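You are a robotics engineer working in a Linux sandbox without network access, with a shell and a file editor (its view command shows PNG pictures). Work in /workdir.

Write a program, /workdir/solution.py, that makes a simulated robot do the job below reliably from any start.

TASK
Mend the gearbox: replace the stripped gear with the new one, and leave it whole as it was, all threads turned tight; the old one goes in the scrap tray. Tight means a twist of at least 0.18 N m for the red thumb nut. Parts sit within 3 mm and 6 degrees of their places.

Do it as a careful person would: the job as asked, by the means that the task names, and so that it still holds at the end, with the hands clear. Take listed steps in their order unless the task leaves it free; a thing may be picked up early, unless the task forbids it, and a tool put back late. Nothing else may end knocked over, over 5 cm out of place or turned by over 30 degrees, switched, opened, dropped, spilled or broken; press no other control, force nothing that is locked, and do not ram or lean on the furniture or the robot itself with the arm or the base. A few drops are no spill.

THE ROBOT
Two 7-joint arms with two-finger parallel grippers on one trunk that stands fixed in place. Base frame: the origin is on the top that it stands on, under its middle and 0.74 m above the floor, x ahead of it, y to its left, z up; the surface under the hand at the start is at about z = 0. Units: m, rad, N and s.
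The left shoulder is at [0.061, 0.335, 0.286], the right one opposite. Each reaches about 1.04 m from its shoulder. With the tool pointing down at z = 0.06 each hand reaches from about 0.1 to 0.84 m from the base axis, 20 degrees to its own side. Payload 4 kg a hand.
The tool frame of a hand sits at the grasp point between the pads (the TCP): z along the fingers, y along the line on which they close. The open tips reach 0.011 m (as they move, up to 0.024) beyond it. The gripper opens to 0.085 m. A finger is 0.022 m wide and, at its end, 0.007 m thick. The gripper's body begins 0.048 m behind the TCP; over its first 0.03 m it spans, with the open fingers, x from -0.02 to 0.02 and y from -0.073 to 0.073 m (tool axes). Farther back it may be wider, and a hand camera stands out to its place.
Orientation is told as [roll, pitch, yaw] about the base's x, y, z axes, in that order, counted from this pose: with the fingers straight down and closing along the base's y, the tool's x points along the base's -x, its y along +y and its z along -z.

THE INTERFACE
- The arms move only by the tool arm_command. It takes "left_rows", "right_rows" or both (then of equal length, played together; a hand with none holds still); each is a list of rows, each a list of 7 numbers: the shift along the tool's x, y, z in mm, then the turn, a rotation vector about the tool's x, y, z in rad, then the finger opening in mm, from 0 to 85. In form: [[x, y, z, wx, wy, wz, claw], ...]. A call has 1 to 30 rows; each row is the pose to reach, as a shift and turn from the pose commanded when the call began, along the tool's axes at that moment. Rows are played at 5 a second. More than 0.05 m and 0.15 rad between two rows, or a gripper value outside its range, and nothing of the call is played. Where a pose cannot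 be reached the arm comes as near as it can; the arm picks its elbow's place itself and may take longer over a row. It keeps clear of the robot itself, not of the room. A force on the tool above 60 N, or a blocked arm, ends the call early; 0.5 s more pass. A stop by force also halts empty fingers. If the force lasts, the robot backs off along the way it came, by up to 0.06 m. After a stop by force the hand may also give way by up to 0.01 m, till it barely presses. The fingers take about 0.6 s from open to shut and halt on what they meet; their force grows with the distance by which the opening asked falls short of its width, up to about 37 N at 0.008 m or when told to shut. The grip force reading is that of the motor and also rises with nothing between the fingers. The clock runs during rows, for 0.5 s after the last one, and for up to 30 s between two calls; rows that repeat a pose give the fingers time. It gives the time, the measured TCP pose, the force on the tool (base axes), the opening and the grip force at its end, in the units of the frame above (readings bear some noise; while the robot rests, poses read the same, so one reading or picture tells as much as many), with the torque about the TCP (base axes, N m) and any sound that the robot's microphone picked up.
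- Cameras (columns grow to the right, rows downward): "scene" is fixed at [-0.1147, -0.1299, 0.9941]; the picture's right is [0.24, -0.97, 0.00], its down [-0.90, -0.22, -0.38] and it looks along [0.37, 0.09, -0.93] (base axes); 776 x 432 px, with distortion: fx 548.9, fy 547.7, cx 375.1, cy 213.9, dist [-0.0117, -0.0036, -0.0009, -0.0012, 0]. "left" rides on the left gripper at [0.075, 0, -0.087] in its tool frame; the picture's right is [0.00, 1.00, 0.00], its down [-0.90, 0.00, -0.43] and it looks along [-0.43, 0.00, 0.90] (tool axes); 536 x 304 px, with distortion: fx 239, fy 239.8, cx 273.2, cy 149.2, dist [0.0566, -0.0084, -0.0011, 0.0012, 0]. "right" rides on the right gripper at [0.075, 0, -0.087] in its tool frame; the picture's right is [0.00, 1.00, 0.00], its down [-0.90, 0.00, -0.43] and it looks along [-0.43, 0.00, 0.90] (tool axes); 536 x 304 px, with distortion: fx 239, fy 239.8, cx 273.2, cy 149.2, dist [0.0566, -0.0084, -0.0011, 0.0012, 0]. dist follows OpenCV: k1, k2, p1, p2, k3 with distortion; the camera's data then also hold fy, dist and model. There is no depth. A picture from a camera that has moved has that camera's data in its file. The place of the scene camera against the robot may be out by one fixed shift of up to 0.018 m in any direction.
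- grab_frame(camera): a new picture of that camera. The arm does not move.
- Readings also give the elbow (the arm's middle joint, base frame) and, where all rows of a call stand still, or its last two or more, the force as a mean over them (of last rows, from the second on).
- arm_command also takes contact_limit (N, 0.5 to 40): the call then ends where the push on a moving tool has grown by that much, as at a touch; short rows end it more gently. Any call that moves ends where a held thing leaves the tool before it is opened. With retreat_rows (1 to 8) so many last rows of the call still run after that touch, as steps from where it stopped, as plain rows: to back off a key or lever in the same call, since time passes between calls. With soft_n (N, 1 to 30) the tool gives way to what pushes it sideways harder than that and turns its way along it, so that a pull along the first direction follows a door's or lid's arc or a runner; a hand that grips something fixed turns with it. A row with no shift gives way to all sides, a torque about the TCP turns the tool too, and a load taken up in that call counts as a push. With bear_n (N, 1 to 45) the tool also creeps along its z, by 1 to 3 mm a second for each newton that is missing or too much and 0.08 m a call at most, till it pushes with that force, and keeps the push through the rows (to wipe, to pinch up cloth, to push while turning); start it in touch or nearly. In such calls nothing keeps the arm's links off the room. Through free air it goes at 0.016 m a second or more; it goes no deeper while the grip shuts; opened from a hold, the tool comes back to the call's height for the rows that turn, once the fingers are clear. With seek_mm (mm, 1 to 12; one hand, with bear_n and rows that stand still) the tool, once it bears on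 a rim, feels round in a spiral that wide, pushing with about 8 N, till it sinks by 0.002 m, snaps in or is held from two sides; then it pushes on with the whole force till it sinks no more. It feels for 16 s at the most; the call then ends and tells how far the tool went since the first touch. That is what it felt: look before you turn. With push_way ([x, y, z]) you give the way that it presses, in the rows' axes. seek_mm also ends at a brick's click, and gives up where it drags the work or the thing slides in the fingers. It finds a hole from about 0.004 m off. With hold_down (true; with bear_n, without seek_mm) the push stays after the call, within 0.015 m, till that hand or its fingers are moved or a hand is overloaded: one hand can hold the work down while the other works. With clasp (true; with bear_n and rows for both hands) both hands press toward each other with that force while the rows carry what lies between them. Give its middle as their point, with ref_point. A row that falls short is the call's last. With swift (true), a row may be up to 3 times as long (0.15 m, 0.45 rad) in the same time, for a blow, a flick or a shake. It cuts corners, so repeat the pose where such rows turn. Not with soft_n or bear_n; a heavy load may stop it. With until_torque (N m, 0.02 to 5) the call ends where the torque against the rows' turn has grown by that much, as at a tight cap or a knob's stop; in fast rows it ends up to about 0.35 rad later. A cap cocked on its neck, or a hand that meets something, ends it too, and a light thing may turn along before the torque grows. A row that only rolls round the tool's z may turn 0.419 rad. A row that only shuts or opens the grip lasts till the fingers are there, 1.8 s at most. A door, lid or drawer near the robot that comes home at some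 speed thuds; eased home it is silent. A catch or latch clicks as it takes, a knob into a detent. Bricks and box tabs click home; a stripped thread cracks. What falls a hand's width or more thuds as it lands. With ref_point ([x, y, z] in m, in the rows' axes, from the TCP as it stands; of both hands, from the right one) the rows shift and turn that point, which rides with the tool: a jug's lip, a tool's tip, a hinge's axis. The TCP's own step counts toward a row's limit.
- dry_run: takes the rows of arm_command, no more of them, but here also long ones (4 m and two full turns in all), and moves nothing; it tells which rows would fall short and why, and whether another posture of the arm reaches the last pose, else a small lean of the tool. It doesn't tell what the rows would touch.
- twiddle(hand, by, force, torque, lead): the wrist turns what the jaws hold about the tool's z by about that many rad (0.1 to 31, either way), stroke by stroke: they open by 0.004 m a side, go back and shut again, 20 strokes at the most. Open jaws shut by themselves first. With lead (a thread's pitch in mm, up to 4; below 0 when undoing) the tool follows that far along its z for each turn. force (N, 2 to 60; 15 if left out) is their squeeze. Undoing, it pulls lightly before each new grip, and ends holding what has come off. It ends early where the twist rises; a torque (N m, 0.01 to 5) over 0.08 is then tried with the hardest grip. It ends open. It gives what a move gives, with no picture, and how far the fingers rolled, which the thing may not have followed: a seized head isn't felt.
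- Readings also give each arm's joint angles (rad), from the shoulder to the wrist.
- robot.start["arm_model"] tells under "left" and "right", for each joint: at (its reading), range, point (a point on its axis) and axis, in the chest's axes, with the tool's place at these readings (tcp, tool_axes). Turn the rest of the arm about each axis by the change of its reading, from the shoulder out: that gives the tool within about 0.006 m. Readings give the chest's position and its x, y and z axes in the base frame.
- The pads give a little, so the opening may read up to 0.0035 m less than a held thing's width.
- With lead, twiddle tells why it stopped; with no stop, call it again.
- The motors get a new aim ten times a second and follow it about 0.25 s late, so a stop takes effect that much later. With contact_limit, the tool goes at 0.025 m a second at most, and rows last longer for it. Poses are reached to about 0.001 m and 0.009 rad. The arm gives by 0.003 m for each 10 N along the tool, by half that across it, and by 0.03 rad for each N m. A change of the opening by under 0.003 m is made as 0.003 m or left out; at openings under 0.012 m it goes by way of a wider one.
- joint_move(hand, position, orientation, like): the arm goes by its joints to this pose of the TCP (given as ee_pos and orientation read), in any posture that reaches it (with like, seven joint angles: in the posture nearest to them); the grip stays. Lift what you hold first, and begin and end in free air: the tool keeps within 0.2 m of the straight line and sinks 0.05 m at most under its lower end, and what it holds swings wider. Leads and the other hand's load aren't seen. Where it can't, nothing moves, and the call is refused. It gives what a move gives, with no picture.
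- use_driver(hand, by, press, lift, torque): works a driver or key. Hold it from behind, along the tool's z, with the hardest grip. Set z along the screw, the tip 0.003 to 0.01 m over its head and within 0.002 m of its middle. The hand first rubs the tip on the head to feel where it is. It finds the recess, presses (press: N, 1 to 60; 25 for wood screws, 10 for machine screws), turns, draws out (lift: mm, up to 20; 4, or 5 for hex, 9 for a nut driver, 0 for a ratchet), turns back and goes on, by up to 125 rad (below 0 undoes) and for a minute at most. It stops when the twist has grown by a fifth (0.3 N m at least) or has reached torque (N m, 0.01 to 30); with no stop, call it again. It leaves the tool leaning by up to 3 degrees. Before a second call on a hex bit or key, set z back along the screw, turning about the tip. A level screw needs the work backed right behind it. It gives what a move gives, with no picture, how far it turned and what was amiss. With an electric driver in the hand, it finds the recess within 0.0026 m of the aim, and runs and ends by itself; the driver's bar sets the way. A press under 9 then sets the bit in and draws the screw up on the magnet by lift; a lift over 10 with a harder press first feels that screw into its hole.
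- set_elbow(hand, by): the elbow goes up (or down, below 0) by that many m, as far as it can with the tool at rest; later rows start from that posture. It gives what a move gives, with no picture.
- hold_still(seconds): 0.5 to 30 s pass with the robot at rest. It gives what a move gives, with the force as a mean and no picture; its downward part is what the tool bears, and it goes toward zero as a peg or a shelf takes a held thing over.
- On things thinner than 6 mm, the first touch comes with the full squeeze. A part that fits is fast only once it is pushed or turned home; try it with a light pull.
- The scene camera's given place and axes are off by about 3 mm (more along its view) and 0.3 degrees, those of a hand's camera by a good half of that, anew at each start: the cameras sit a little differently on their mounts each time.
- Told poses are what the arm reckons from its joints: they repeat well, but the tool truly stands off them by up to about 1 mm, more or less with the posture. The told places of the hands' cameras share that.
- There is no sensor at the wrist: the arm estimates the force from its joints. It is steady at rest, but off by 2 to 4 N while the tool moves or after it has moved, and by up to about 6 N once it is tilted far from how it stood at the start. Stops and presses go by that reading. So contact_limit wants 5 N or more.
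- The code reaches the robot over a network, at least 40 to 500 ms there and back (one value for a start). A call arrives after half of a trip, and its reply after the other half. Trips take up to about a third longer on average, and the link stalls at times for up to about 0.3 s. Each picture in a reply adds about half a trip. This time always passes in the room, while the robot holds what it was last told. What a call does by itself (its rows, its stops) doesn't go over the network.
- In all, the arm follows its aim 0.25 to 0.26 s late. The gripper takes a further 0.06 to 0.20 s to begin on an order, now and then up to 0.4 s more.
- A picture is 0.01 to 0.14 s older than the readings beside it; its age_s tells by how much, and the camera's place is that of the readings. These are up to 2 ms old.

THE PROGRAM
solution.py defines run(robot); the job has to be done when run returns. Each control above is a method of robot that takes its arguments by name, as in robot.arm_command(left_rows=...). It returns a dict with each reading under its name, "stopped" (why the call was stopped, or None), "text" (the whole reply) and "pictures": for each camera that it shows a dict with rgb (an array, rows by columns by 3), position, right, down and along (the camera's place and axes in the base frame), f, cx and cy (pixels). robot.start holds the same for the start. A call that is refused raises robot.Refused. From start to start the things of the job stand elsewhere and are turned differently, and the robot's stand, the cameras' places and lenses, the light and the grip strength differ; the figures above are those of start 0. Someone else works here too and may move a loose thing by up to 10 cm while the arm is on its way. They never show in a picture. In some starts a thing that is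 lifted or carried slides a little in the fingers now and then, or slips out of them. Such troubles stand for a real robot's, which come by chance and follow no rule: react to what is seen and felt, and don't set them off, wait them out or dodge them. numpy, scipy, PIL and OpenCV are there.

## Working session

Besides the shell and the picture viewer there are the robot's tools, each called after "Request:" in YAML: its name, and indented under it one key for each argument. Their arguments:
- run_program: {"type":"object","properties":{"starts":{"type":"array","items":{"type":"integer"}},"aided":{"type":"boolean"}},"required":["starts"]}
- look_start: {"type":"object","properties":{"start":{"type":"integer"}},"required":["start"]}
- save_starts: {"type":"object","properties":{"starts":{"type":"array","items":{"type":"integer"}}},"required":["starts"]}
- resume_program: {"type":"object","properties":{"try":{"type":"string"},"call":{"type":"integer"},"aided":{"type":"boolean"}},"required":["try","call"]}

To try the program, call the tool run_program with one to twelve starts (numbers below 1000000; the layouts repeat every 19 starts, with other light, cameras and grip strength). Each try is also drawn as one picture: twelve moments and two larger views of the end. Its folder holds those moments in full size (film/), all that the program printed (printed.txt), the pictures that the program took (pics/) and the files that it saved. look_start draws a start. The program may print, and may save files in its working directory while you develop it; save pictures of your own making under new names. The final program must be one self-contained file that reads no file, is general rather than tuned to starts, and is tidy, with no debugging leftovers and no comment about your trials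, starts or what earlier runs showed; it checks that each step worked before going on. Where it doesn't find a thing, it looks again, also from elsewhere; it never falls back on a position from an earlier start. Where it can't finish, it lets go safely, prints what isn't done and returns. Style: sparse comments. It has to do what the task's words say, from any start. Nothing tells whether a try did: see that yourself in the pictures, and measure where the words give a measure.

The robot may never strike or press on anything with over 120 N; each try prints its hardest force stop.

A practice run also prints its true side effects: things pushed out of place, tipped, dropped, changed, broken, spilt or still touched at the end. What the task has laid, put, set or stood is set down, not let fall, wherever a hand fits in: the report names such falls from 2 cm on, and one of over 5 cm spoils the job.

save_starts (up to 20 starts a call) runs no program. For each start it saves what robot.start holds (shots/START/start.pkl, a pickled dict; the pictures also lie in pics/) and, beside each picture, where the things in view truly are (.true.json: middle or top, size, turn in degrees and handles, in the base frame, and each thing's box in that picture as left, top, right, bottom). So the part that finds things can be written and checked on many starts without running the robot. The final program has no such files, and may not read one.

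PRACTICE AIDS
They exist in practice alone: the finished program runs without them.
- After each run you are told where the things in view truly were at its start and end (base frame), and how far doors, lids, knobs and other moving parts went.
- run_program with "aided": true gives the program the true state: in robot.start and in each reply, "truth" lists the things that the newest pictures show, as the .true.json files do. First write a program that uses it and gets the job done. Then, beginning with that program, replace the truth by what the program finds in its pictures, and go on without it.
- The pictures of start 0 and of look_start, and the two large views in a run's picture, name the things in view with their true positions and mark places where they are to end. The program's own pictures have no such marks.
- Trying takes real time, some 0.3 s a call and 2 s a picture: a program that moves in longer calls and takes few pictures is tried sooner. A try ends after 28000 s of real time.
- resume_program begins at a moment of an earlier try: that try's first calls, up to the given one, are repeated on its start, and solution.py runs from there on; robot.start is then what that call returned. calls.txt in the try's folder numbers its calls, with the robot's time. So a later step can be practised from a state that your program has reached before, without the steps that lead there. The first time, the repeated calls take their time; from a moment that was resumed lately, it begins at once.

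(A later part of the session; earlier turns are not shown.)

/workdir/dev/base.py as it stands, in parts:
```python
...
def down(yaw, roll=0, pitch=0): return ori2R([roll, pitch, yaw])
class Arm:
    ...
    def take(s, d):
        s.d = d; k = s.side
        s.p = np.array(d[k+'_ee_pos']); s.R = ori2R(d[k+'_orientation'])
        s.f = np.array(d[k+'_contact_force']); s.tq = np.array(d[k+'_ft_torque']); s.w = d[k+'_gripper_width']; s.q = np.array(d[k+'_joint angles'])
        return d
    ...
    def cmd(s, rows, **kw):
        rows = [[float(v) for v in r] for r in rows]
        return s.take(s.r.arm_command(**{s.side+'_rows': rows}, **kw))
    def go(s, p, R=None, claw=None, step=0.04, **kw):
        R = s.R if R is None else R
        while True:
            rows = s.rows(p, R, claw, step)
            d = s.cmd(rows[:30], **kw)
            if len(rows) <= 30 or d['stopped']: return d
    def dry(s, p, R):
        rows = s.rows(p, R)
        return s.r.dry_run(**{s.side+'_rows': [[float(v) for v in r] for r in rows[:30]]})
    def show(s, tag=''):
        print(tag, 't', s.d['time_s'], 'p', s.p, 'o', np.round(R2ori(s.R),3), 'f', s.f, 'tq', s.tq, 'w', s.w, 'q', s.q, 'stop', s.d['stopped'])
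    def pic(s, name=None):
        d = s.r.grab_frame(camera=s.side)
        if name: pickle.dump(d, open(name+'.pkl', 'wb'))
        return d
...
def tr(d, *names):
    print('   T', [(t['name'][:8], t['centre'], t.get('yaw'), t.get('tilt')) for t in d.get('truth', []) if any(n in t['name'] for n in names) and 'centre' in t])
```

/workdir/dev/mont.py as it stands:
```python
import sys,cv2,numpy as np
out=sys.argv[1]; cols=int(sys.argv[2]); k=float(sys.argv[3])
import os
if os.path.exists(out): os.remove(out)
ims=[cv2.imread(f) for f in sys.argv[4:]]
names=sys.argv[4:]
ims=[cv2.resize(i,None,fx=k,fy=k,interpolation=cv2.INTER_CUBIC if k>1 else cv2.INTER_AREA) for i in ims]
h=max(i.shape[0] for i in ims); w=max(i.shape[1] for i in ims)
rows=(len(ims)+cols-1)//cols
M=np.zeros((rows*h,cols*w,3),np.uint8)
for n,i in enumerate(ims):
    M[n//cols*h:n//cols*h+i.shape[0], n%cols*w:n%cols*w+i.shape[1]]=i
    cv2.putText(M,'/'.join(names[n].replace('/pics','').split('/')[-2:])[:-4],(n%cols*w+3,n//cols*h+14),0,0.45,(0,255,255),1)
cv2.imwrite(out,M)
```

Request:
resume_program:
  try: "006_start0"
  call: 22
  aided: true

```text
start 0: the program ran to its end; ended at 483 s after 42 calls; force stops 0; side effects: gearbox cover is still touched; picture: runs/007_start0/film.png
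truly, at the start (base frame, m): steel pinion middle [0.19, -0.007, 0.024], turned -77.0 degrees; drive gear middle [0.19, -0.072, 0.024], turned -84.0 degrees; new gear middle [0.112, 0.124, 0.01], turned -161.0 degrees; gearbox cover middle [0.19, -0.045, 0.028], turned -90.0 degrees; red thumb nut middle [0.19, 0.023, 0.05], turned -90.0 degrees; red thumb nut middle [0.19, -0.113, 0.05], turned -90.0 degrees; stripped gear middle [0.19, -0.034, 0.024], turned -90.0 degrees; scrap tray top [0.188, -0.22, 0.004], turned -98.0 degrees; leaflet middle [0.411, -0.157, 0.133], turned -105.0 degrees; leaflet middle [0.524, -0.655, 0.133], turned -90.0 degrees; red card box left lid wing middle [0.292, -0.558, 0.002], turned to 0.0 degrees (shut 90.0, open 0.0); red card box lid flap middle [0.362, -0.655, 0.002], turned to 0.0 degrees (shut 90.0, open 0.0); scrap tray middle [0.188, -0.22, 0.011], turned -98.0 degrees; red card box left back ear middle [0.212, -0.548, 0.002], turned to 0.0 degrees (shut 90.0, open 0.0); red card box lid middle [0.29, -0.655, 0.002], turned to -0.0 degrees (shut 90.0, open 0.0)
truly, at the end (base frame, m): steel pinion middle [0.19, -0.007, 0.024], turned -77.0 degrees; drive gear middle [0.19, -0.072, 0.024], turned -84.0 degrees; new gear middle [0.112, 0.124, 0.01], turned -161.0 degrees; gearbox cover middle [0.19, -0.045, 0.077], turned -90.0 degrees; red thumb nut middle [0.28, 0.099, 0.008], turned 92.0 degrees; red thumb nut middle [0.33, 0.1, 0.008], turned 89.0 degrees; stripped gear middle [0.19, -0.034, 0.024], turned -90.0 degrees; scrap tray top [0.188, -0.22, 0.004], turned -98.0 degrees; scrap tray middle [0.188, -0.22, 0.011], turned -98.0 degrees; leaflet middle [0.411, -0.157, 0.133], turned -105.0 degrees; red card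 box right back ear middle [0.212, -0.762, 0.002], turned to 0.0 degrees (shut 90.0, open 0.0); red card box right side middle [0.13, -0.762, 0.002], turned to 0.0 degrees (shut 90.0, open 0.0); red card box right lid wing middle [0.292, -0.752, 0.002], turned to 0.0 degrees (shut 90.0, open 0.0); red card box back wall middle [0.213, -0.655, 0.002], turned to -0.0 degrees (shut 90.0, open 0.0); red card box middle [0.13, -0.655, 0.002], turned -90.0 degrees; red card box lid middle [0.29, -0.655, 0.002], turned to -0.0 degrees (shut 90.0, open 0.0)
truly, parts that move: red card box left lid wing turns from 90 (shut) to 0 (open) degrees: 0 at the start, 0 to 0 on the way, 0 at the end; red card box lid flap turns from 90 (shut) to 0 (open) degrees: 0 at the start, 0 to 0 on the way, 0 at the end; red card box left back ear turns from 90 (shut) to 0 (open) degrees: 0 at the start, 0 to 0 on the way, 0 at the end; red card box lid turns from 90 (shut) to 0 (open) degrees: -0 at the start, -0 to -0 on the way, -0 at the end; red card box right back ear turns from 90 (shut) to 0 (open) degrees: 0 at the start, 0 to 0 on the way, 0 at the end; red card box right side turns from 90 (shut) to 0 (open) degrees: 0 at the start, 0 to 0 on the way, 0 at the end; red card box right lid wing turns from 90 (shut) to 0 (open) degrees: 0 at the start, 0 to 0 on the way, 0 at the end; red card box back wall turns from 90 (shut) to 0 (open) degrees: -0 at the start, -0 to -0 on the way, -0 at the end
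 t 242.8 p [0.191  0.0231 0.1119] o [-0.002  0.002  1.573] f [ 1.  -0.2  0.2] tz -0.13 w 0.0259 g 36.9 
 t 245.3 p [0.279  0.1002 0.0345] o [ 0.003 -0.002  1.564] f [ 0.8  0.4 -1.1] tz -0.01 w 0.0259 g 36.7 
down t 247.0 p [0.2803 0.0995 0.0277] o [ 0.003 -0.002  1.562] f [-0.1  0.7  1.3] tz 0.0 w 0.0259 g 37.0 stopped in row 4 (left hand): the force on the tool changed by as much as was asked; the commanded pose now lies on the row's line, as far along as the tool got
 t 248.1 p [0.2803 0.0995 0.0277] o [ 0.003 -0.002  1.562] f [0.  0.7 0.9] tz -0.01 w 0.0397 g 0.0 
   T [('red thum', [0.28, 0.099, 0.008], 92.0, 0), ('red thum', [0.19, -0.113, 0.05], -90.0, 0)]
 t 254.0 p [ 0.1903 -0.1133  0.0698] o [0.002 0.003 1.573] f [ 1.7  0.4 -0.2] tz 0.02 w 0.0397 g 0.0 
tw t 322.5 p [ 0.1899 -0.1128  0.0732] o [ 0.009 -0.004 -1.044] f [2.  0.7 0. ] tz -0.1 w 0.0387 g 0.2 fingers rolled: -13.107 | strokes: 6
[ 1.74   0.737  0.7    1.796 -0.609  0.836 -2.843]
tw t 391.9 p [ 0.1901 -0.1128  0.075 ] o [ 0.     0.002 -1.038] f [1.4 1.3 0.2] tz -0.06 w 0.0387 g 0.0 fingers rolled: -12.566 | strokes: 5
[ 1.709  0.724  0.663  1.789 -0.583  0.836 -2.866]
tw t 459.0 p [ 0.1901 -0.1133  0.0829] o [-0.009 -0.007 -1.042] f [ 1.3 -0.2 -1.4] tz -0.08 w 0.0259 g 36.9 fingers rolled: -12.566 | strokes: 5 | stopped: it has come off its thread and is still held
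[ 1.698  0.7    0.646  1.791 -0.562  0.834 -2.876]
 t 467.3 p [ 0.1904 -0.1131  0.1124] o [-0.001  0.     1.577] f [ 0.5  0.  -1.5] tz -0.13 w 0.0259 g 37.2 
down t 472.1 p [0.3292 0.0996 0.0281] o [0.003 0.    1.574] f [ 0.9 -0.5  0.3] tz 0.02 w 0.0259 g 37.1 stopped in row 4 (left hand): the force on the tool changed by as much as was asked; the commanded pose now lies on the row's line, as far along as the tool got
   T [('red thum', [0.28, 0.099, 0.008], 92.0, 0), ('red thum', [0.33, 0.1, 0.008], 89.0, 0)]
 t 477.9 p [ 0.1902 -0.0454  0.0419] o [ 0.009 -0.002  1.569] f [ 1.2 -0.4  0.6] tz -0.08 w 0.0707 g 0.1 
cover t 479.4 p [ 0.1903 -0.0451  0.0426] o [0.007 0.    1.569] f [ 2.  -0.1  0.6] tz -0.04 w 0.0547 g 36.9 
 t 482.2 p [ 0.1899 -0.0455  0.0925] o [0.009 0.    1.569] f [ 1.6  1.4 -1.7] tz 0.17 w 0.0547 g 36.5 
   T [('gearbox ', [0.19, -0.045, 0.077], -90.0, 0)]
```

```bash
cd /workdir; tail -1 runs/007_start0/calls.txt; ls runs/007_start0/pics/*left.png | xargs -n1 basename | tr '\n' ' '; f=(runs/007_start0/pics/*left.png); python3 dev/mont.py pics/t.png 3 1 "${f[@]: -15}"
```

```text
64 482.6 s grab_frame
033_left.png 034_left.png 036_left.png 039_left.png 042_left.png 046_left.png 048_left.png 050_left.png 052_left.png 061_left.png 064_left.png 070_left.png 072_left.png 074_left.png 076_left.png 078_left.png 
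```

View /workdir/pics/t.png

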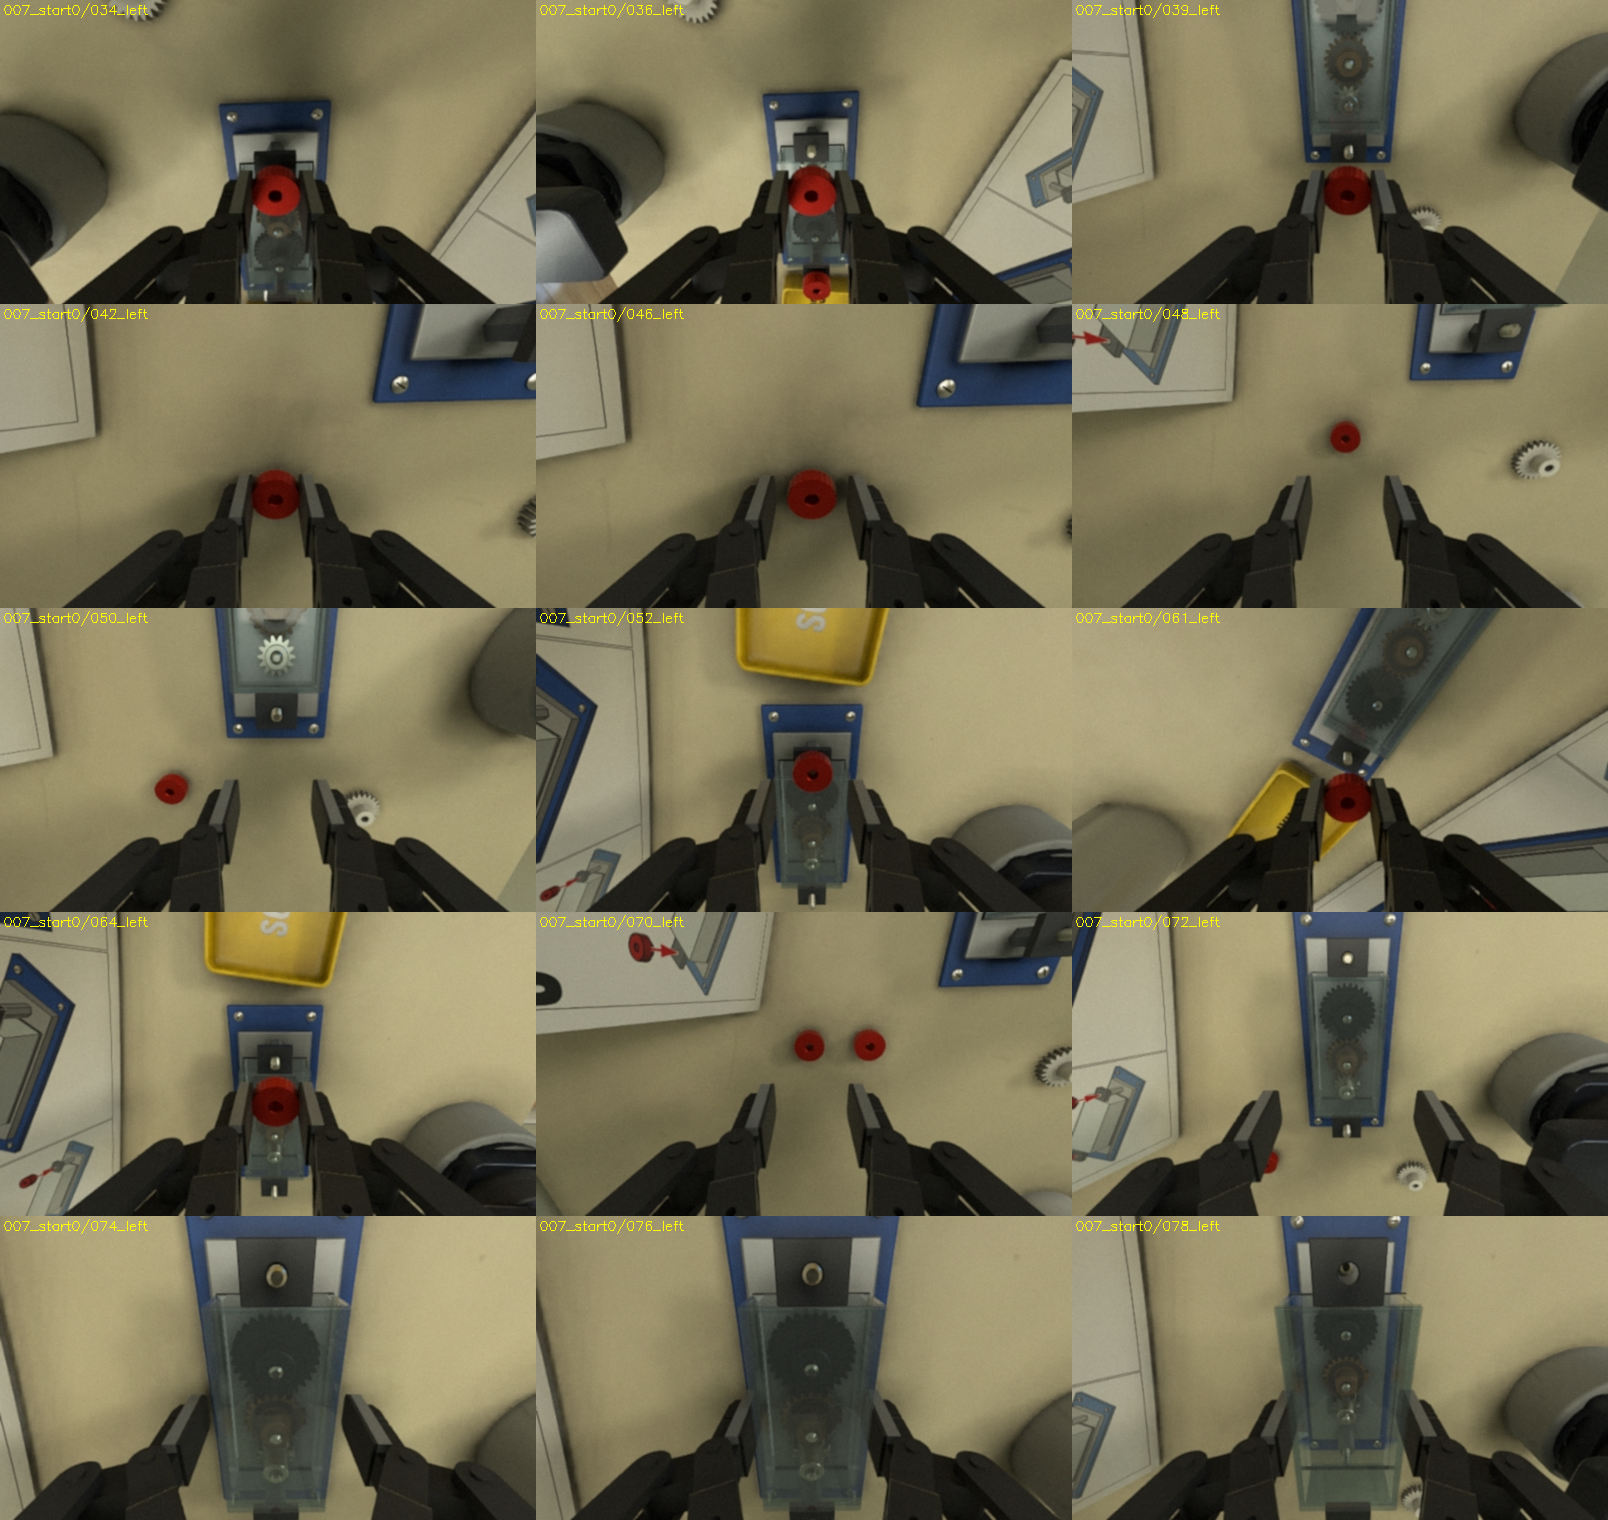

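```bash
cd /workdir; cat > dev/e5.py <<'EOF'
def run(robot):
    L = Arm(robot, 'left'); L.claw=40
    Y=down(1.571)
    L.go([0.19,-0.045,0.12], Y); L.go([0.272,-0.03,0.12], Y); L.go([0.272,-0.03,0.04], Y); L.pic()
    L.go([0.272,-0.03,0.02], step=0.003, contact_limit=6); L.show('down')
    L.go(L.p, claw=70); L.pic(); L.go([0.272,-0.03,0.12], Y); tr(L.pic(),'cover')
    L.go([0.19,0.02,0.09], Y, claw=30); L.pic()
    L.go([0.19,-0.034,0.09], Y, claw=30); L.pic()
    L.go([0.19,-0.034,0.0495], Y, claw=30); L.show(); L.pic()
    L.claw=5; L.go(L.p); L.show('hub'); L.pic()
    L.go(L.p+[0,0,0.04], step=0.004); L.show(); tr(L.pic(),'gear')
    L.go([0.19,-0.034,0.12], Y); L.go([0.188,-0.22,0.12], Y); L.go([0.188,-0.22,0.05], Y)
    L.go([0.188,-0.22,0.03], step=0.003, contact_limit=6); L.show('tray')
    L.go(L.p, claw=30); L.go([0.188,-0.22,0.12], Y); tr(L.pic(),'gear')
    L.go([0.19,0.03,0.12], Y); L.go([0.19,0.03,0.07], Y); L.pic(); L.go([0.19,-0.034,0.07], Y); L.pic(); L.go([0.19,-0.034,0.12], Y)
    print(L.dry([0.112,0.124,0.035],Y)['text'])
    L.go([0.112,0.124,0.12], Y); L.show(); L.pic(); L.go([0.112,0.124,0.07], Y); L.show(); L.pic()
EOF
cat dev/base.py dev/e5.py > solution.py
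```

```text
(no output)
```

Request:
resume_program:
  try: "007_start0"
  call: 64
  aided: true

```text
start 0: the program ran to its end; ended at 520 s after 37 calls; force stops 0; side effects: none; picture: runs/008_start0/film.png
truly, at the start (base frame, m): steel pinion middle [0.19, -0.007, 0.024], turned -77.0 degrees; drive gear middle [0.19, -0.072, 0.024], turned -84.0 degrees; new gear middle [0.112, 0.124, 0.01], turned -161.0 degrees; gearbox cover middle [0.19, -0.045, 0.028], turned -90.0 degrees; red thumb nut middle [0.19, 0.023, 0.05], turned -90.0 degrees; red thumb nut middle [0.19, -0.113, 0.05], turned -90.0 degrees; stripped gear middle [0.19, -0.034, 0.024], turned -90.0 degrees; scrap tray top [0.188, -0.22, 0.004], turned -98.0 degrees; leaflet middle [0.411, -0.157, 0.133], turned -105.0 degrees; leaflet middle [0.524, -0.655, 0.133], turned -90.0 degrees; red card box left lid wing middle [0.292, -0.558, 0.002], turned to 0.0 degrees (shut 90.0, open 0.0); red card box lid flap middle [0.362, -0.655, 0.002], turned to 0.0 degrees (shut 90.0, open 0.0); scrap tray middle [0.188, -0.22, 0.011], turned -98.0 degrees; red card box left back ear middle [0.212, -0.548, 0.002], turned to 0.0 degrees (shut 90.0, open 0.0); red card box lid middle [0.29, -0.655, 0.002], turned to -0.0 degrees (shut 90.0, open 0.0)
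truly, at the end (base frame, m): steel pinion middle [0.19, -0.007, 0.024], turned -77.0 degrees; drive gear middle [0.19, -0.072, 0.024], turned -84.0 degrees; new gear middle [0.112, 0.124, 0.01], turned -161.0 degrees; gearbox cover middle [0.272, -0.03, 0.016], turned -90.0 degrees; red thumb nut middle [0.28, 0.099, 0.008], turned 92.0 degrees; red thumb nut middle [0.33, 0.1, 0.008], turned 89.0 degrees; stripped gear middle [0.188, -0.221, 0.014], turned -90.0 degrees; scrap tray top [0.188, -0.22, 0.004], turned -98.0 degrees; scrap tray middle [0.188, -0.22, 0.011], turned -98.0 degrees; red card box right back ear middle [0.212, -0.762, 0.002], turned to 0.0 degrees (shut 90.0, open 0.0); red card box right side middle [0.13, -0.762, 0.002], turned to 0.0 degrees (shut 90.0, open 0.0); red card box right lid wing middle [0.292, -0.752, 0.002], turned to 0.0 degrees (shut 90.0, open 0.0); red card box back wall middle [0.213, -0.655, 0.002], turned to -0.0 degrees (shut 90.0, open 0.0); red card box middle [0.13, -0.655, 0.002], turned -90.0 degrees; red card box lid middle [0.29, -0.655, 0.002], turned to -0.0 degrees (shut 90.0, open 0.0); tyre pack middle [0.102, -0.875, 0.011], turned 5.0 degrees
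truly, parts that move: red card box left lid wing turns from 90 (shut) to 0 (open) degrees: 0 at the start, 0 to 0 on the way, 0 at the end; red card box lid flap turns from 90 (shut) to 0 (open) degrees: 0 at the start, 0 to 0 on the way, 0 at the end; red card box left back ear turns from 90 (shut) to 0 (open) degrees: 0 at the start, 0 to 0 on the way, 0 at the end; red card box lid turns from 90 (shut) to 0 (open) degrees: -0 at the start, -0 to -0 on the way, -0 at the end; red card box right back ear turns from 90 (shut) to 0 (open) degrees: 0 at the start, 0 to 0 on the way, 0 at the end; red card box right side turns from 90 (shut) to 0 (open) degrees: 0 at the start, 0 to 0 on the way, 0 at the end; red card box right lid wing turns from 90 (shut) to 0 (open) degrees: 0 at the start, 0 to 0 on the way, 0 at the end; red card box back wall turns from 90 (shut) to 0 (open) degrees: -0 at the start, -0 to -0 on the way, -0 at the end
down t 488.1 p [ 0.2717 -0.0302  0.0304] o [0.005 0.    1.576] f [1.2 1.5 1.5] tz -0.02 w 0.0547 g 37.3 stopped in row 6 (left hand): the force on the tool changed by as much as was asked; the commanded pose now lies on the row's line, as far along as the tool got
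   T [('gearbox ', [0.272, -0.03, 0.016], -90.0, 0)]
 t 495.0 p [ 0.19   -0.0344  0.0494] o [0.005 0.007 1.567] f [1.6 0.3 0.3] tz -0.12 w 0.0301 g 0.0 
hub t 496.4 p [ 0.1901 -0.0342  0.0497] o [0.004 0.007 1.567] f [1.7 0.2 0.4] tz -0.12 w 0.016 g 36.9 
 t 499.3 p [ 0.1901 -0.0344  0.0896] o [0.005 0.007 1.569] f [ 1.2 -0.2 -1.5] tz 0.01 w 0.016 g 36.9 
   T [('drive ge', [0.19, -0.072, 0.024], -84.0, 0), ('new gear', [0.112, 0.124, 0.01], -161.0, 0), ('gearbox ', [0.272, -0.03, 0.016], -90.0, 0), ('stripped', [0.19, -0.035, 0.064], -90.0, 0)]
tray t 505.0 p [ 0.1885 -0.2205  0.0397] o [-0.002 -0.002  1.569] f [1.1 0.7 1.4] tz -0.04 w 0.016 g 36.3 stopped in row 7 (left hand): the force on the tool changed by as much as was asked; the commanded pose now lies on the row's line, as far along as the tool got
   T [('drive ge', [0.19, -0.072, 0.024], -84.0, 0), ('new gear', [0.112, 0.124, 0.01], -161.0, 0), ('gearbox ', [0.272, -0.03, 0.016], -90.0, 0), ('stripped', [0.188, -0.221, 0.014], -90.0, 0), ('gear pac', [0.207, -0.44, 0.01], 7.0, 0)]
left hand would fall short: row 5 (row 5: joint 4 at its end (1 is at the shoulder); short by 0.019 m and 0.0 rad; no clear posture reaches the last pose from here; it does with the tool turned by [0.0, 0.262, 0.0] rad about the base axes)
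 t 515.2 p [0.113  0.1247 0.1199] o [0.002 0.004 1.564] f [ 0.6 -0.7 -0.4] tz 0.01 w 0.0301 g 0.0 
 t 519.6 p [0.1117 0.1232 0.0702] o [ 0.007 -0.009  1.574] f [1.1 0.5 0.8] tz 0.06 w 0.0301 g 0.0
```

```bash
cd /workdir; tail -1 runs/008_start0/calls.txt; f=(runs/008_start0/pics/*left.png); python3 dev/mont.py pics/t.png 3 1 "${f[@]: -12}"
```

```text
101 519.7 s grab_frame
```

View /workdir/pics/t.png

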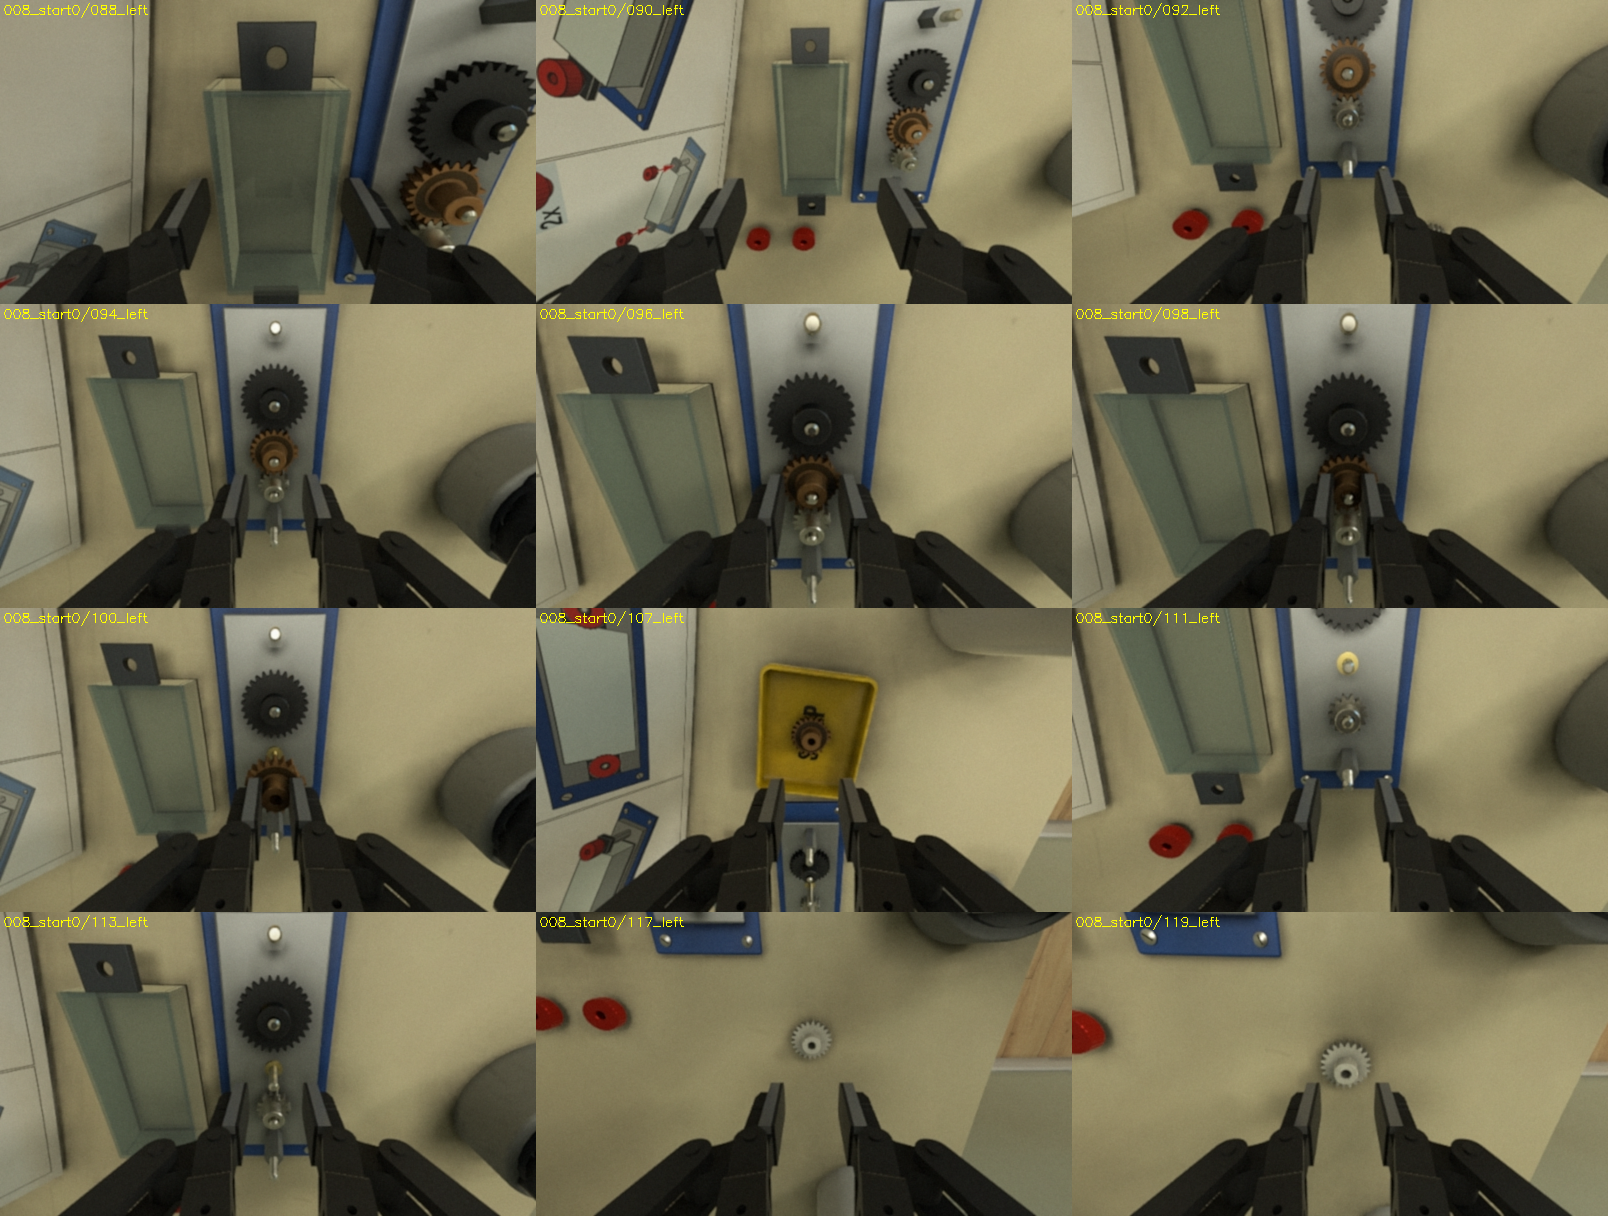

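```bash
cd /workdir; cat > dev/e6.py <<'EOF'
def run(robot):
    L = Arm(robot, 'left'); R = Arm(robot,'right'); L.claw=30
    Y=down(1.571)
    L.go([0.16,0.08,0.2], Y); L.go([0.2,0.08,0.4], Y); L.go([0.46,0.17,0.45], Y); L.show('park'); print(L.q, L.d['left_elbow'])
    R.take(L.d)
    R.go([0.35,-0.5,0.37], down(1.0)); R.go([0.35,-0.2,0.37], down(2.4)); R.go([0.16,0.08,0.33], down(3.14)); R.show(); print(R.q, R.d['right_elbow'])
    R.go([0.112,0.124,0.1], down(3.14), claw=30); R.show(); R.pic(); robot.grab_frame(camera='scene')
    R.go([0.112,0.124,0.0355], down(3.14)); R.claw=5; R.go(R.p); R.show('hub'); R.pic()
    R.go([0.112,0.124,0.045]); R.go([0.22,0.105,0.045]); R.go([0.22,0.105,0.03], step=0.003, contact_limit=6); R.show()
    R.go(R.p, claw=30); R.go([0.2,0.105,0.15]); R.go([0.2,0.08,0.35]); R.go([0.35,-0.2,0.37], down(2.4)); R.go([0.35,-0.5,0.37], down(1.0)); R.go([0.2,-0.75,0.37], down(0)); R.show('park')
    L.take(R.d)
    L.go([0.2,0.08,0.4], Y); L.go([0.22,0.105,0.1], Y); L.show(); tr(L.pic(),'new')
    L.go([0.22,0.105,0.0355], Y); L.claw=5; L.go(L.p); L.show('hub'); L.pic()
    L.go([0.22,0.105,0.11], Y); L.go([0.19,-0.034,0.11], Y); L.pic(); L.go([0.19,-0.034,0.08], Y); L.go([0.19,-0.034,0.08], Y); L.show(); tr(L.pic(),'new')
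    L.go([0.19,-0.034,0.045], step=0.003, contact_limit=6); L.show('in'); tr(L.pic(),'new','pinion','drive')
    for a in (0.1,0.1,0.1):
        L.cmd([[0,0,0,0,0,a*i/4,5] for i in range(1,5)], bear_n=5); L.show('wig'); tr(L.pic(),'new','pinion','drive')
EOF
cat dev/base.py dev/e6.py > solution.py
```

```text
(no output)
```

Request:
resume_program:
  try: "008_start0"
  call: 101
  aided: true

```text
start 0: the program ran to its end; ended at 577 s after 41 calls; force stops 0; side effects: gearbox idler is still touched; picture: runs/009_start0/film.png
truly, at the start (base frame, m): steel pinion middle [0.19, -0.007, 0.024], turned -77.0 degrees; drive gear middle [0.19, -0.072, 0.024], turned -84.0 degrees; new gear middle [0.112, 0.124, 0.01], turned -161.0 degrees; gearbox cover middle [0.19, -0.045, 0.028], turned -90.0 degrees; red thumb nut middle [0.19, 0.023, 0.05], turned -90.0 degrees; red thumb nut middle [0.19, -0.113, 0.05], turned -90.0 degrees; stripped gear middle [0.19, -0.034, 0.024], turned -90.0 degrees; scrap tray top [0.188, -0.22, 0.004], turned -98.0 degrees; leaflet middle [0.411, -0.157, 0.133], turned -105.0 degrees; leaflet middle [0.524, -0.655, 0.133], turned -90.0 degrees; red card box left lid wing middle [0.292, -0.558, 0.002], turned to 0.0 degrees (shut 90.0, open 0.0); red card box lid flap middle [0.362, -0.655, 0.002], turned to 0.0 degrees (shut 90.0, open 0.0); scrap tray middle [0.188, -0.22, 0.011], turned -98.0 degrees; red card box left back ear middle [0.212, -0.548, 0.002], turned to 0.0 degrees (shut 90.0, open 0.0); red card box lid middle [0.29, -0.655, 0.002], turned to -0.0 degrees (shut 90.0, open 0.0)
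truly, at the end (base frame, m): steel pinion middle [0.19, -0.007, 0.024], turned -76.0 degrees; drive gear middle [0.19, -0.072, 0.024], turned -83.0 degrees; new gear middle [0.19, -0.034, 0.024], turned -176.0 degrees; gearbox cover middle [0.272, -0.03, 0.016], turned -90.0 degrees; red thumb nut middle [0.28, 0.099, 0.008], turned 92.0 degrees; red thumb nut middle [0.33, 0.1, 0.008], turned 89.0 degrees; stripped gear middle [0.188, -0.221, 0.014], turned -90.0 degrees; scrap tray top [0.188, -0.22, 0.004], turned -98.0 degrees; scrap tray middle [0.188, -0.22, 0.011], turned -98.0 degrees; leaflet middle [0.411, -0.157, 0.133], turned -105.0 degrees; red card box right back ear middle [0.212, -0.762, 0.002], turned to 0.0 degrees (shut 90.0, open 0.0); red card box right side middle [0.13, -0.762, 0.002], turned to 0.0 degrees (shut 90.0, open 0.0); red card box right lid wing middle [0.292, -0.752, 0.002], turned to 0.0 degrees (shut 90.0, open 0.0); red card box back wall middle [0.213, -0.655, 0.002], turned to -0.0 degrees (shut 90.0, open 0.0); red card box middle [0.13, -0.655, 0.002], turned -90.0 degrees; red card box lid middle [0.29, -0.655, 0.002], turned to -0.0 degrees (shut 90.0, open 0.0)
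truly, parts that move: red card box left lid wing turns from 90 (shut) to 0 (open) degrees: 0 at the start, 0 to 0 on the way, 0 at the end; red card box lid flap turns from 90 (shut) to 0 (open) degrees: 0 at the start, 0 to 0 on the way, 0 at the end; red card box left back ear turns from 90 (shut) to 0 (open) degrees: 0 at the start, 0 to 0 on the way, 0 at the end; red card box lid turns from 90 (shut) to 0 (open) degrees: -0 at the start, -0 to -0 on the way, -0 at the end; red card box right back ear turns from 90 (shut) to 0 (open) degrees: 0 at the start, 0 to 0 on the way, 0 at the end; red card box right side turns from 90 (shut) to 0 (open) degrees: 0 at the start, 0 to 0 on the way, 0 at the end; red card box right lid wing turns from 90 (shut) to 0 (open) degrees: 0 at the start, 0 to 0 on the way, 0 at the end; red card box back wall turns from 90 (shut) to 0 (open) degrees: -0 at the start, -0 to -0 on the way, -0 at the end
45  ] o [0.005 0.002 1.564] f [ 0.4 -0.8 -0.7] tz -0.02 w 0.0301 g 0.0 
[-0.243  0.588 -1.41   1.005  0.625  1.951  0.705] [0.279, 0.3949, 0.639]
 t 535.5 p [0.1586 0.0798 0.3312] o [-0.003  0.002 -3.14 ] f [ 1.5 -1.2  1.1] tz -0.16 w 0.0851 g 0.1 
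[ 1.176  0.276 -0.211  1.464  0.059  1.405 -1.388] [0.109, -0.2281, 0.6909]
 t 537.4 p [0.1126 0.1236 0.0991] o [ 0.002  0.    -3.14 ] f [1.  0.1 1.5] tz -0.03 w 0.0294 g 0.1 
hub t 540.6 p [0.1114 0.1251 0.0365] o [-0.002  0.     3.133] f [0.  1.3 0.6] tz -0.11 w 0.0147 g 31.7 
 t 544.9 p [0.22   0.1056 0.0365] o [-0.002  0.     3.133] f [ 1.3 -1.5  0.9] tz -0.06 w 0.0147 g 30.9 stopped in row 6 (right hand): the force on the tool changed by as much as was asked; the commanded pose now lies on the row's line, as far along as the tool got
park t 558.0 p [ 0.2007 -0.7485  0.3718] o [-0.003  0.002  0.004] f [ 0.2 -0.2  0.5] tz -0.03 w 0.0301 g 0.1 
 t 562.6 p [0.2181 0.1045 0.1006] o [0.003 0.    1.578] f [ 1.7  0.9 -0.3] tz 0.0 w 0.0301 g 0.1 
   T [('new gear', [0.221, 0.105, 0.01], -160.0, 0)]
hub t 564.9 p [0.221  0.1047 0.0355] o [0.003 0.    1.571] f [ 1.9 -0.8  0.1] tz -0.14 w 0.0147 g 29.9 
 t 569.5 p [ 0.1909 -0.0348  0.0799] o [ 0.002 -0.005  1.571] f [ 1.1  0.7 -1.2] tz 0.0 w 0.0147 g 30.8 
   T [('new gear', [0.191, -0.034, 0.054], -160.0, 0)]
in t 572.0 p [ 0.1901 -0.0349  0.0608] o [ 0.002 -0.003  1.571] f [ 2.2  0.1 -1.1] tz -0.11 w 0.0147 g 30.6 stopped in row 8 (left hand): the force on the tool changed by as much as was asked; the commanded pose now lies on the row's line, as far along as the tool got
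   T [('steel pi', [0.19, -0.007, 0.024], -77.0, 0), ('drive ge', [0.19, -0.072, 0.024], -84.0, 0), ('new gear', [0.19, -0.034, 0.036], -160.0, 0)]
wig t 573.7 p [ 0.1902 -0.035   0.0573] o [0.005 0.002 1.472] f [ 1.1 -1.7  4.4] tz -0.07 w 0.0147 g 30.3 
   T [('steel pi', [0.19, -0.007, 0.024], -77.0, 2), ('drive ge', [0.19, -0.072, 0.024], -84.0, 0), ('new gear', [0.19, -0.034, 0.032], -165.0, 0)]
wig t 575.4 p [ 0.1899 -0.0348  0.0534] o [0.003 0.002 1.37 ] f [ 2.  -3.1 -0.6] tz 0.01 w 0.0147 g 30.4 
   T [('steel pi', [0.19, -0.007, 0.024], -78.0, 0), ('drive ge', [0.19, -0.072, 0.024], -84.0, 0), ('new gear', [0.19, -0.034, 0.028], -171.0, 0)]
wig t 577.0 p [ 0.1899 -0.0348  0.0494] o [0.002 0.001 1.268] f [ 2.2 -2.2  5.2] tz -0.06 w 0.0147 g 30.2 
   T [('steel pi', [0.19, -0.007, 0.024], -76.0, 0), ('drive ge', [0.19, -0.072, 0.024], -83.0, 0), ('new gear', [0.19, -0.034, 0.024], -176.0, 0)]
```

```bash
cd /workdir; tail -14 runs/009_start0/calls.txt | tr '\n' ';'; f=(runs/009_start0/pics/*left.png);  g=(runs/009_start0/pics/*right.png); python3 dev/mont.py pics/t.png 3 1 "${g[@]: -2}" "${f[@]: -8:7}"
```

```text
129 566.2 s arm_command;130 567.6 s arm_command;131 567.7 s grab_frame;132 568.7 s arm_command;133 569.5 s arm_command;134 569.7 s grab_frame;135 572.0 s arm_command;136 572.2 s grab_frame;137 573.7 s arm_command;138 573.8 s grab_frame;139 575.4 s arm_command;140 575.5 s grab_frame;141 577.0 s arm_command;142 577.1 s grab_frame;
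```

View /workdir/pics/t.png

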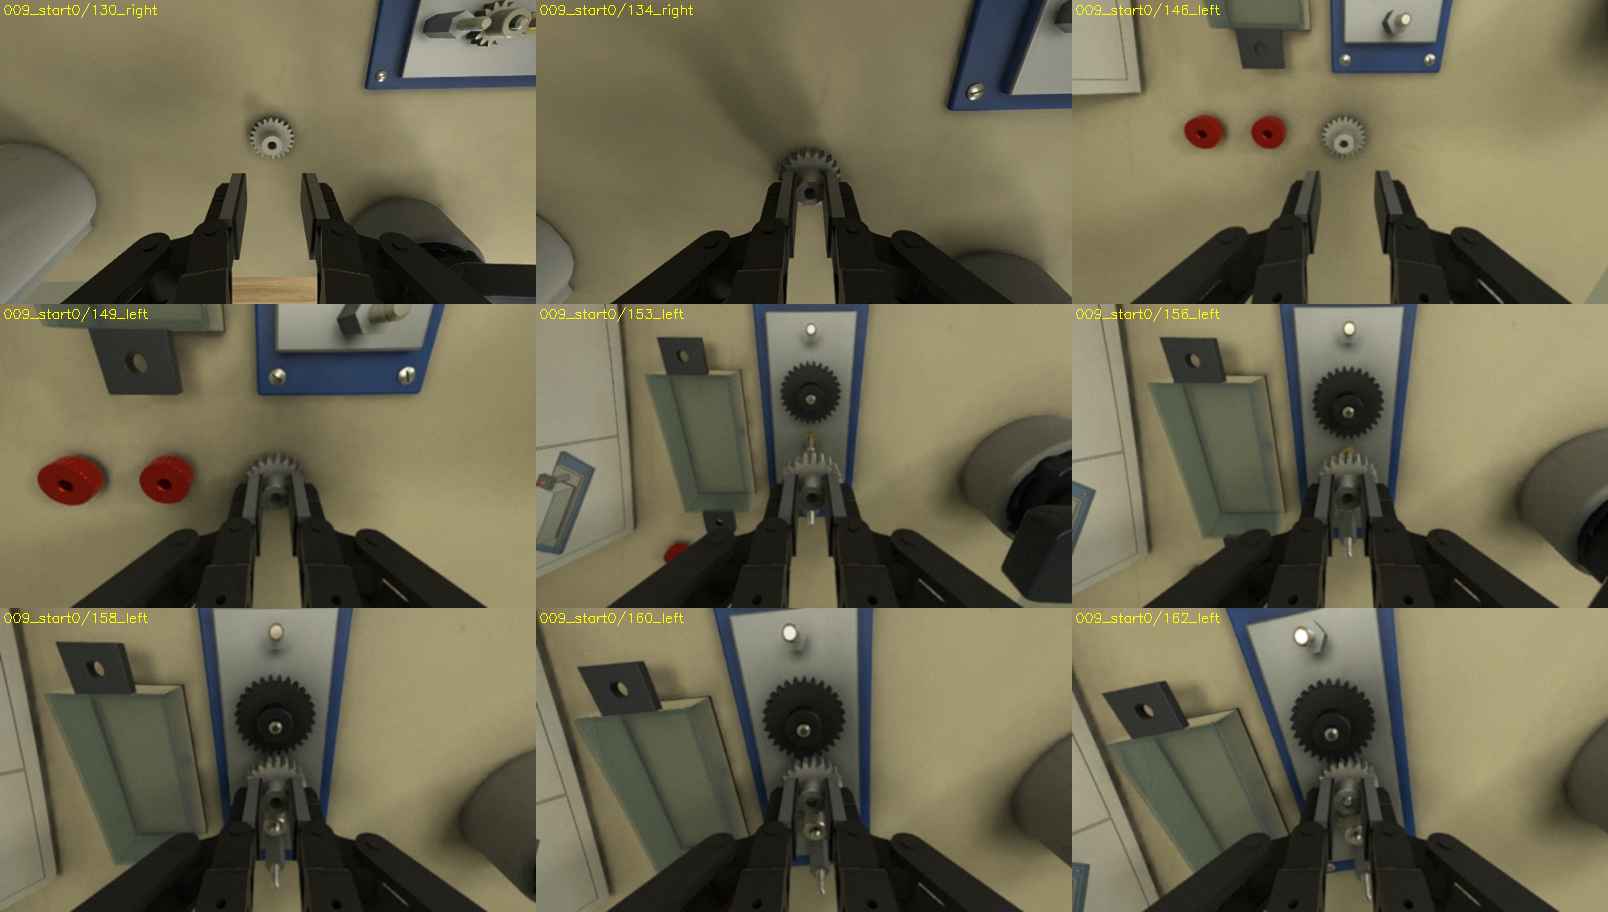

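```bash
cd /workdir; cat > dev/e7.py <<'EOF'
def run(robot):
    L = Arm(robot, 'left'); L.claw=30
    Y=down(1.571)
    L.go(L.p); L.go([0.19,-0.034,0.11], Y); L.pic(); L.go([0.19,0.03,0.08], Y); L.pic();  L.go([0.272,-0.03,0.11], Y, claw=70)
    L.go([0.272,-0.03,0.0305], Y); L.claw=40; L.go(L.p); L.go([0.272,-0.03,0.095], Y); L.go([0.19,-0.045,0.095], Y); L.go([0.19,-0.045,0.085], Y); L.show(); L.pic()
    L.go([0.19,-0.045,0.06], Y, step=0.005, contact_limit=10); L.show(); L.pic()
    L.go([0.191,-0.044,0.06], Y); L.show()
    L.go([0.191,-0.044,0.038], Y, step=0.003, contact_limit=8); L.show('cover'); tr(L.pic(),'cover')
    L.go(L.p, claw=70); L.go([0.19,-0.045,0.11], Y); tr(L.pic(),'cover')
    L.go([0.28,0.099,0.11], Y, claw=40); L.go([0.28,0.099,0.0275], Y); L.claw=15; L.go(L.p); L.go([0.28,0.099,0.11], Y)
    L.go([0.19,0.023,0.11], Y); L.go([0.19,0.023,0.09], Y); L.go([0.19,0.023,0.09], Y); L.show(); tr(L.pic(),'nut')
    L.go([0.19,0.023,0.07], Y, step=0.002, contact_limit=6); L.show('nut'); tr(L.pic(),'nut')
    L.cmd([[0,0,0,0,0,0,15]]*3, bear_n=4); L.show('bear'); tr(L.pic(),'nut')
    L.cmd([[0,0,0,0,0,0.2*i,15] for i in range(1,9)], bear_n=4); L.show('turn'); tr(L.pic(),'nut')
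    for i in range(4):
        L.take(robot.twiddle(hand='left', by=31, force=20, lead=1.0, torque=0.3)); L.show('tw'); tr(L.pic(),'nut')
        if 'stopped' in L.d['text']: break
EOF
cat dev/base.py dev/e7.py > solution.py
```

```text
(no output)
```

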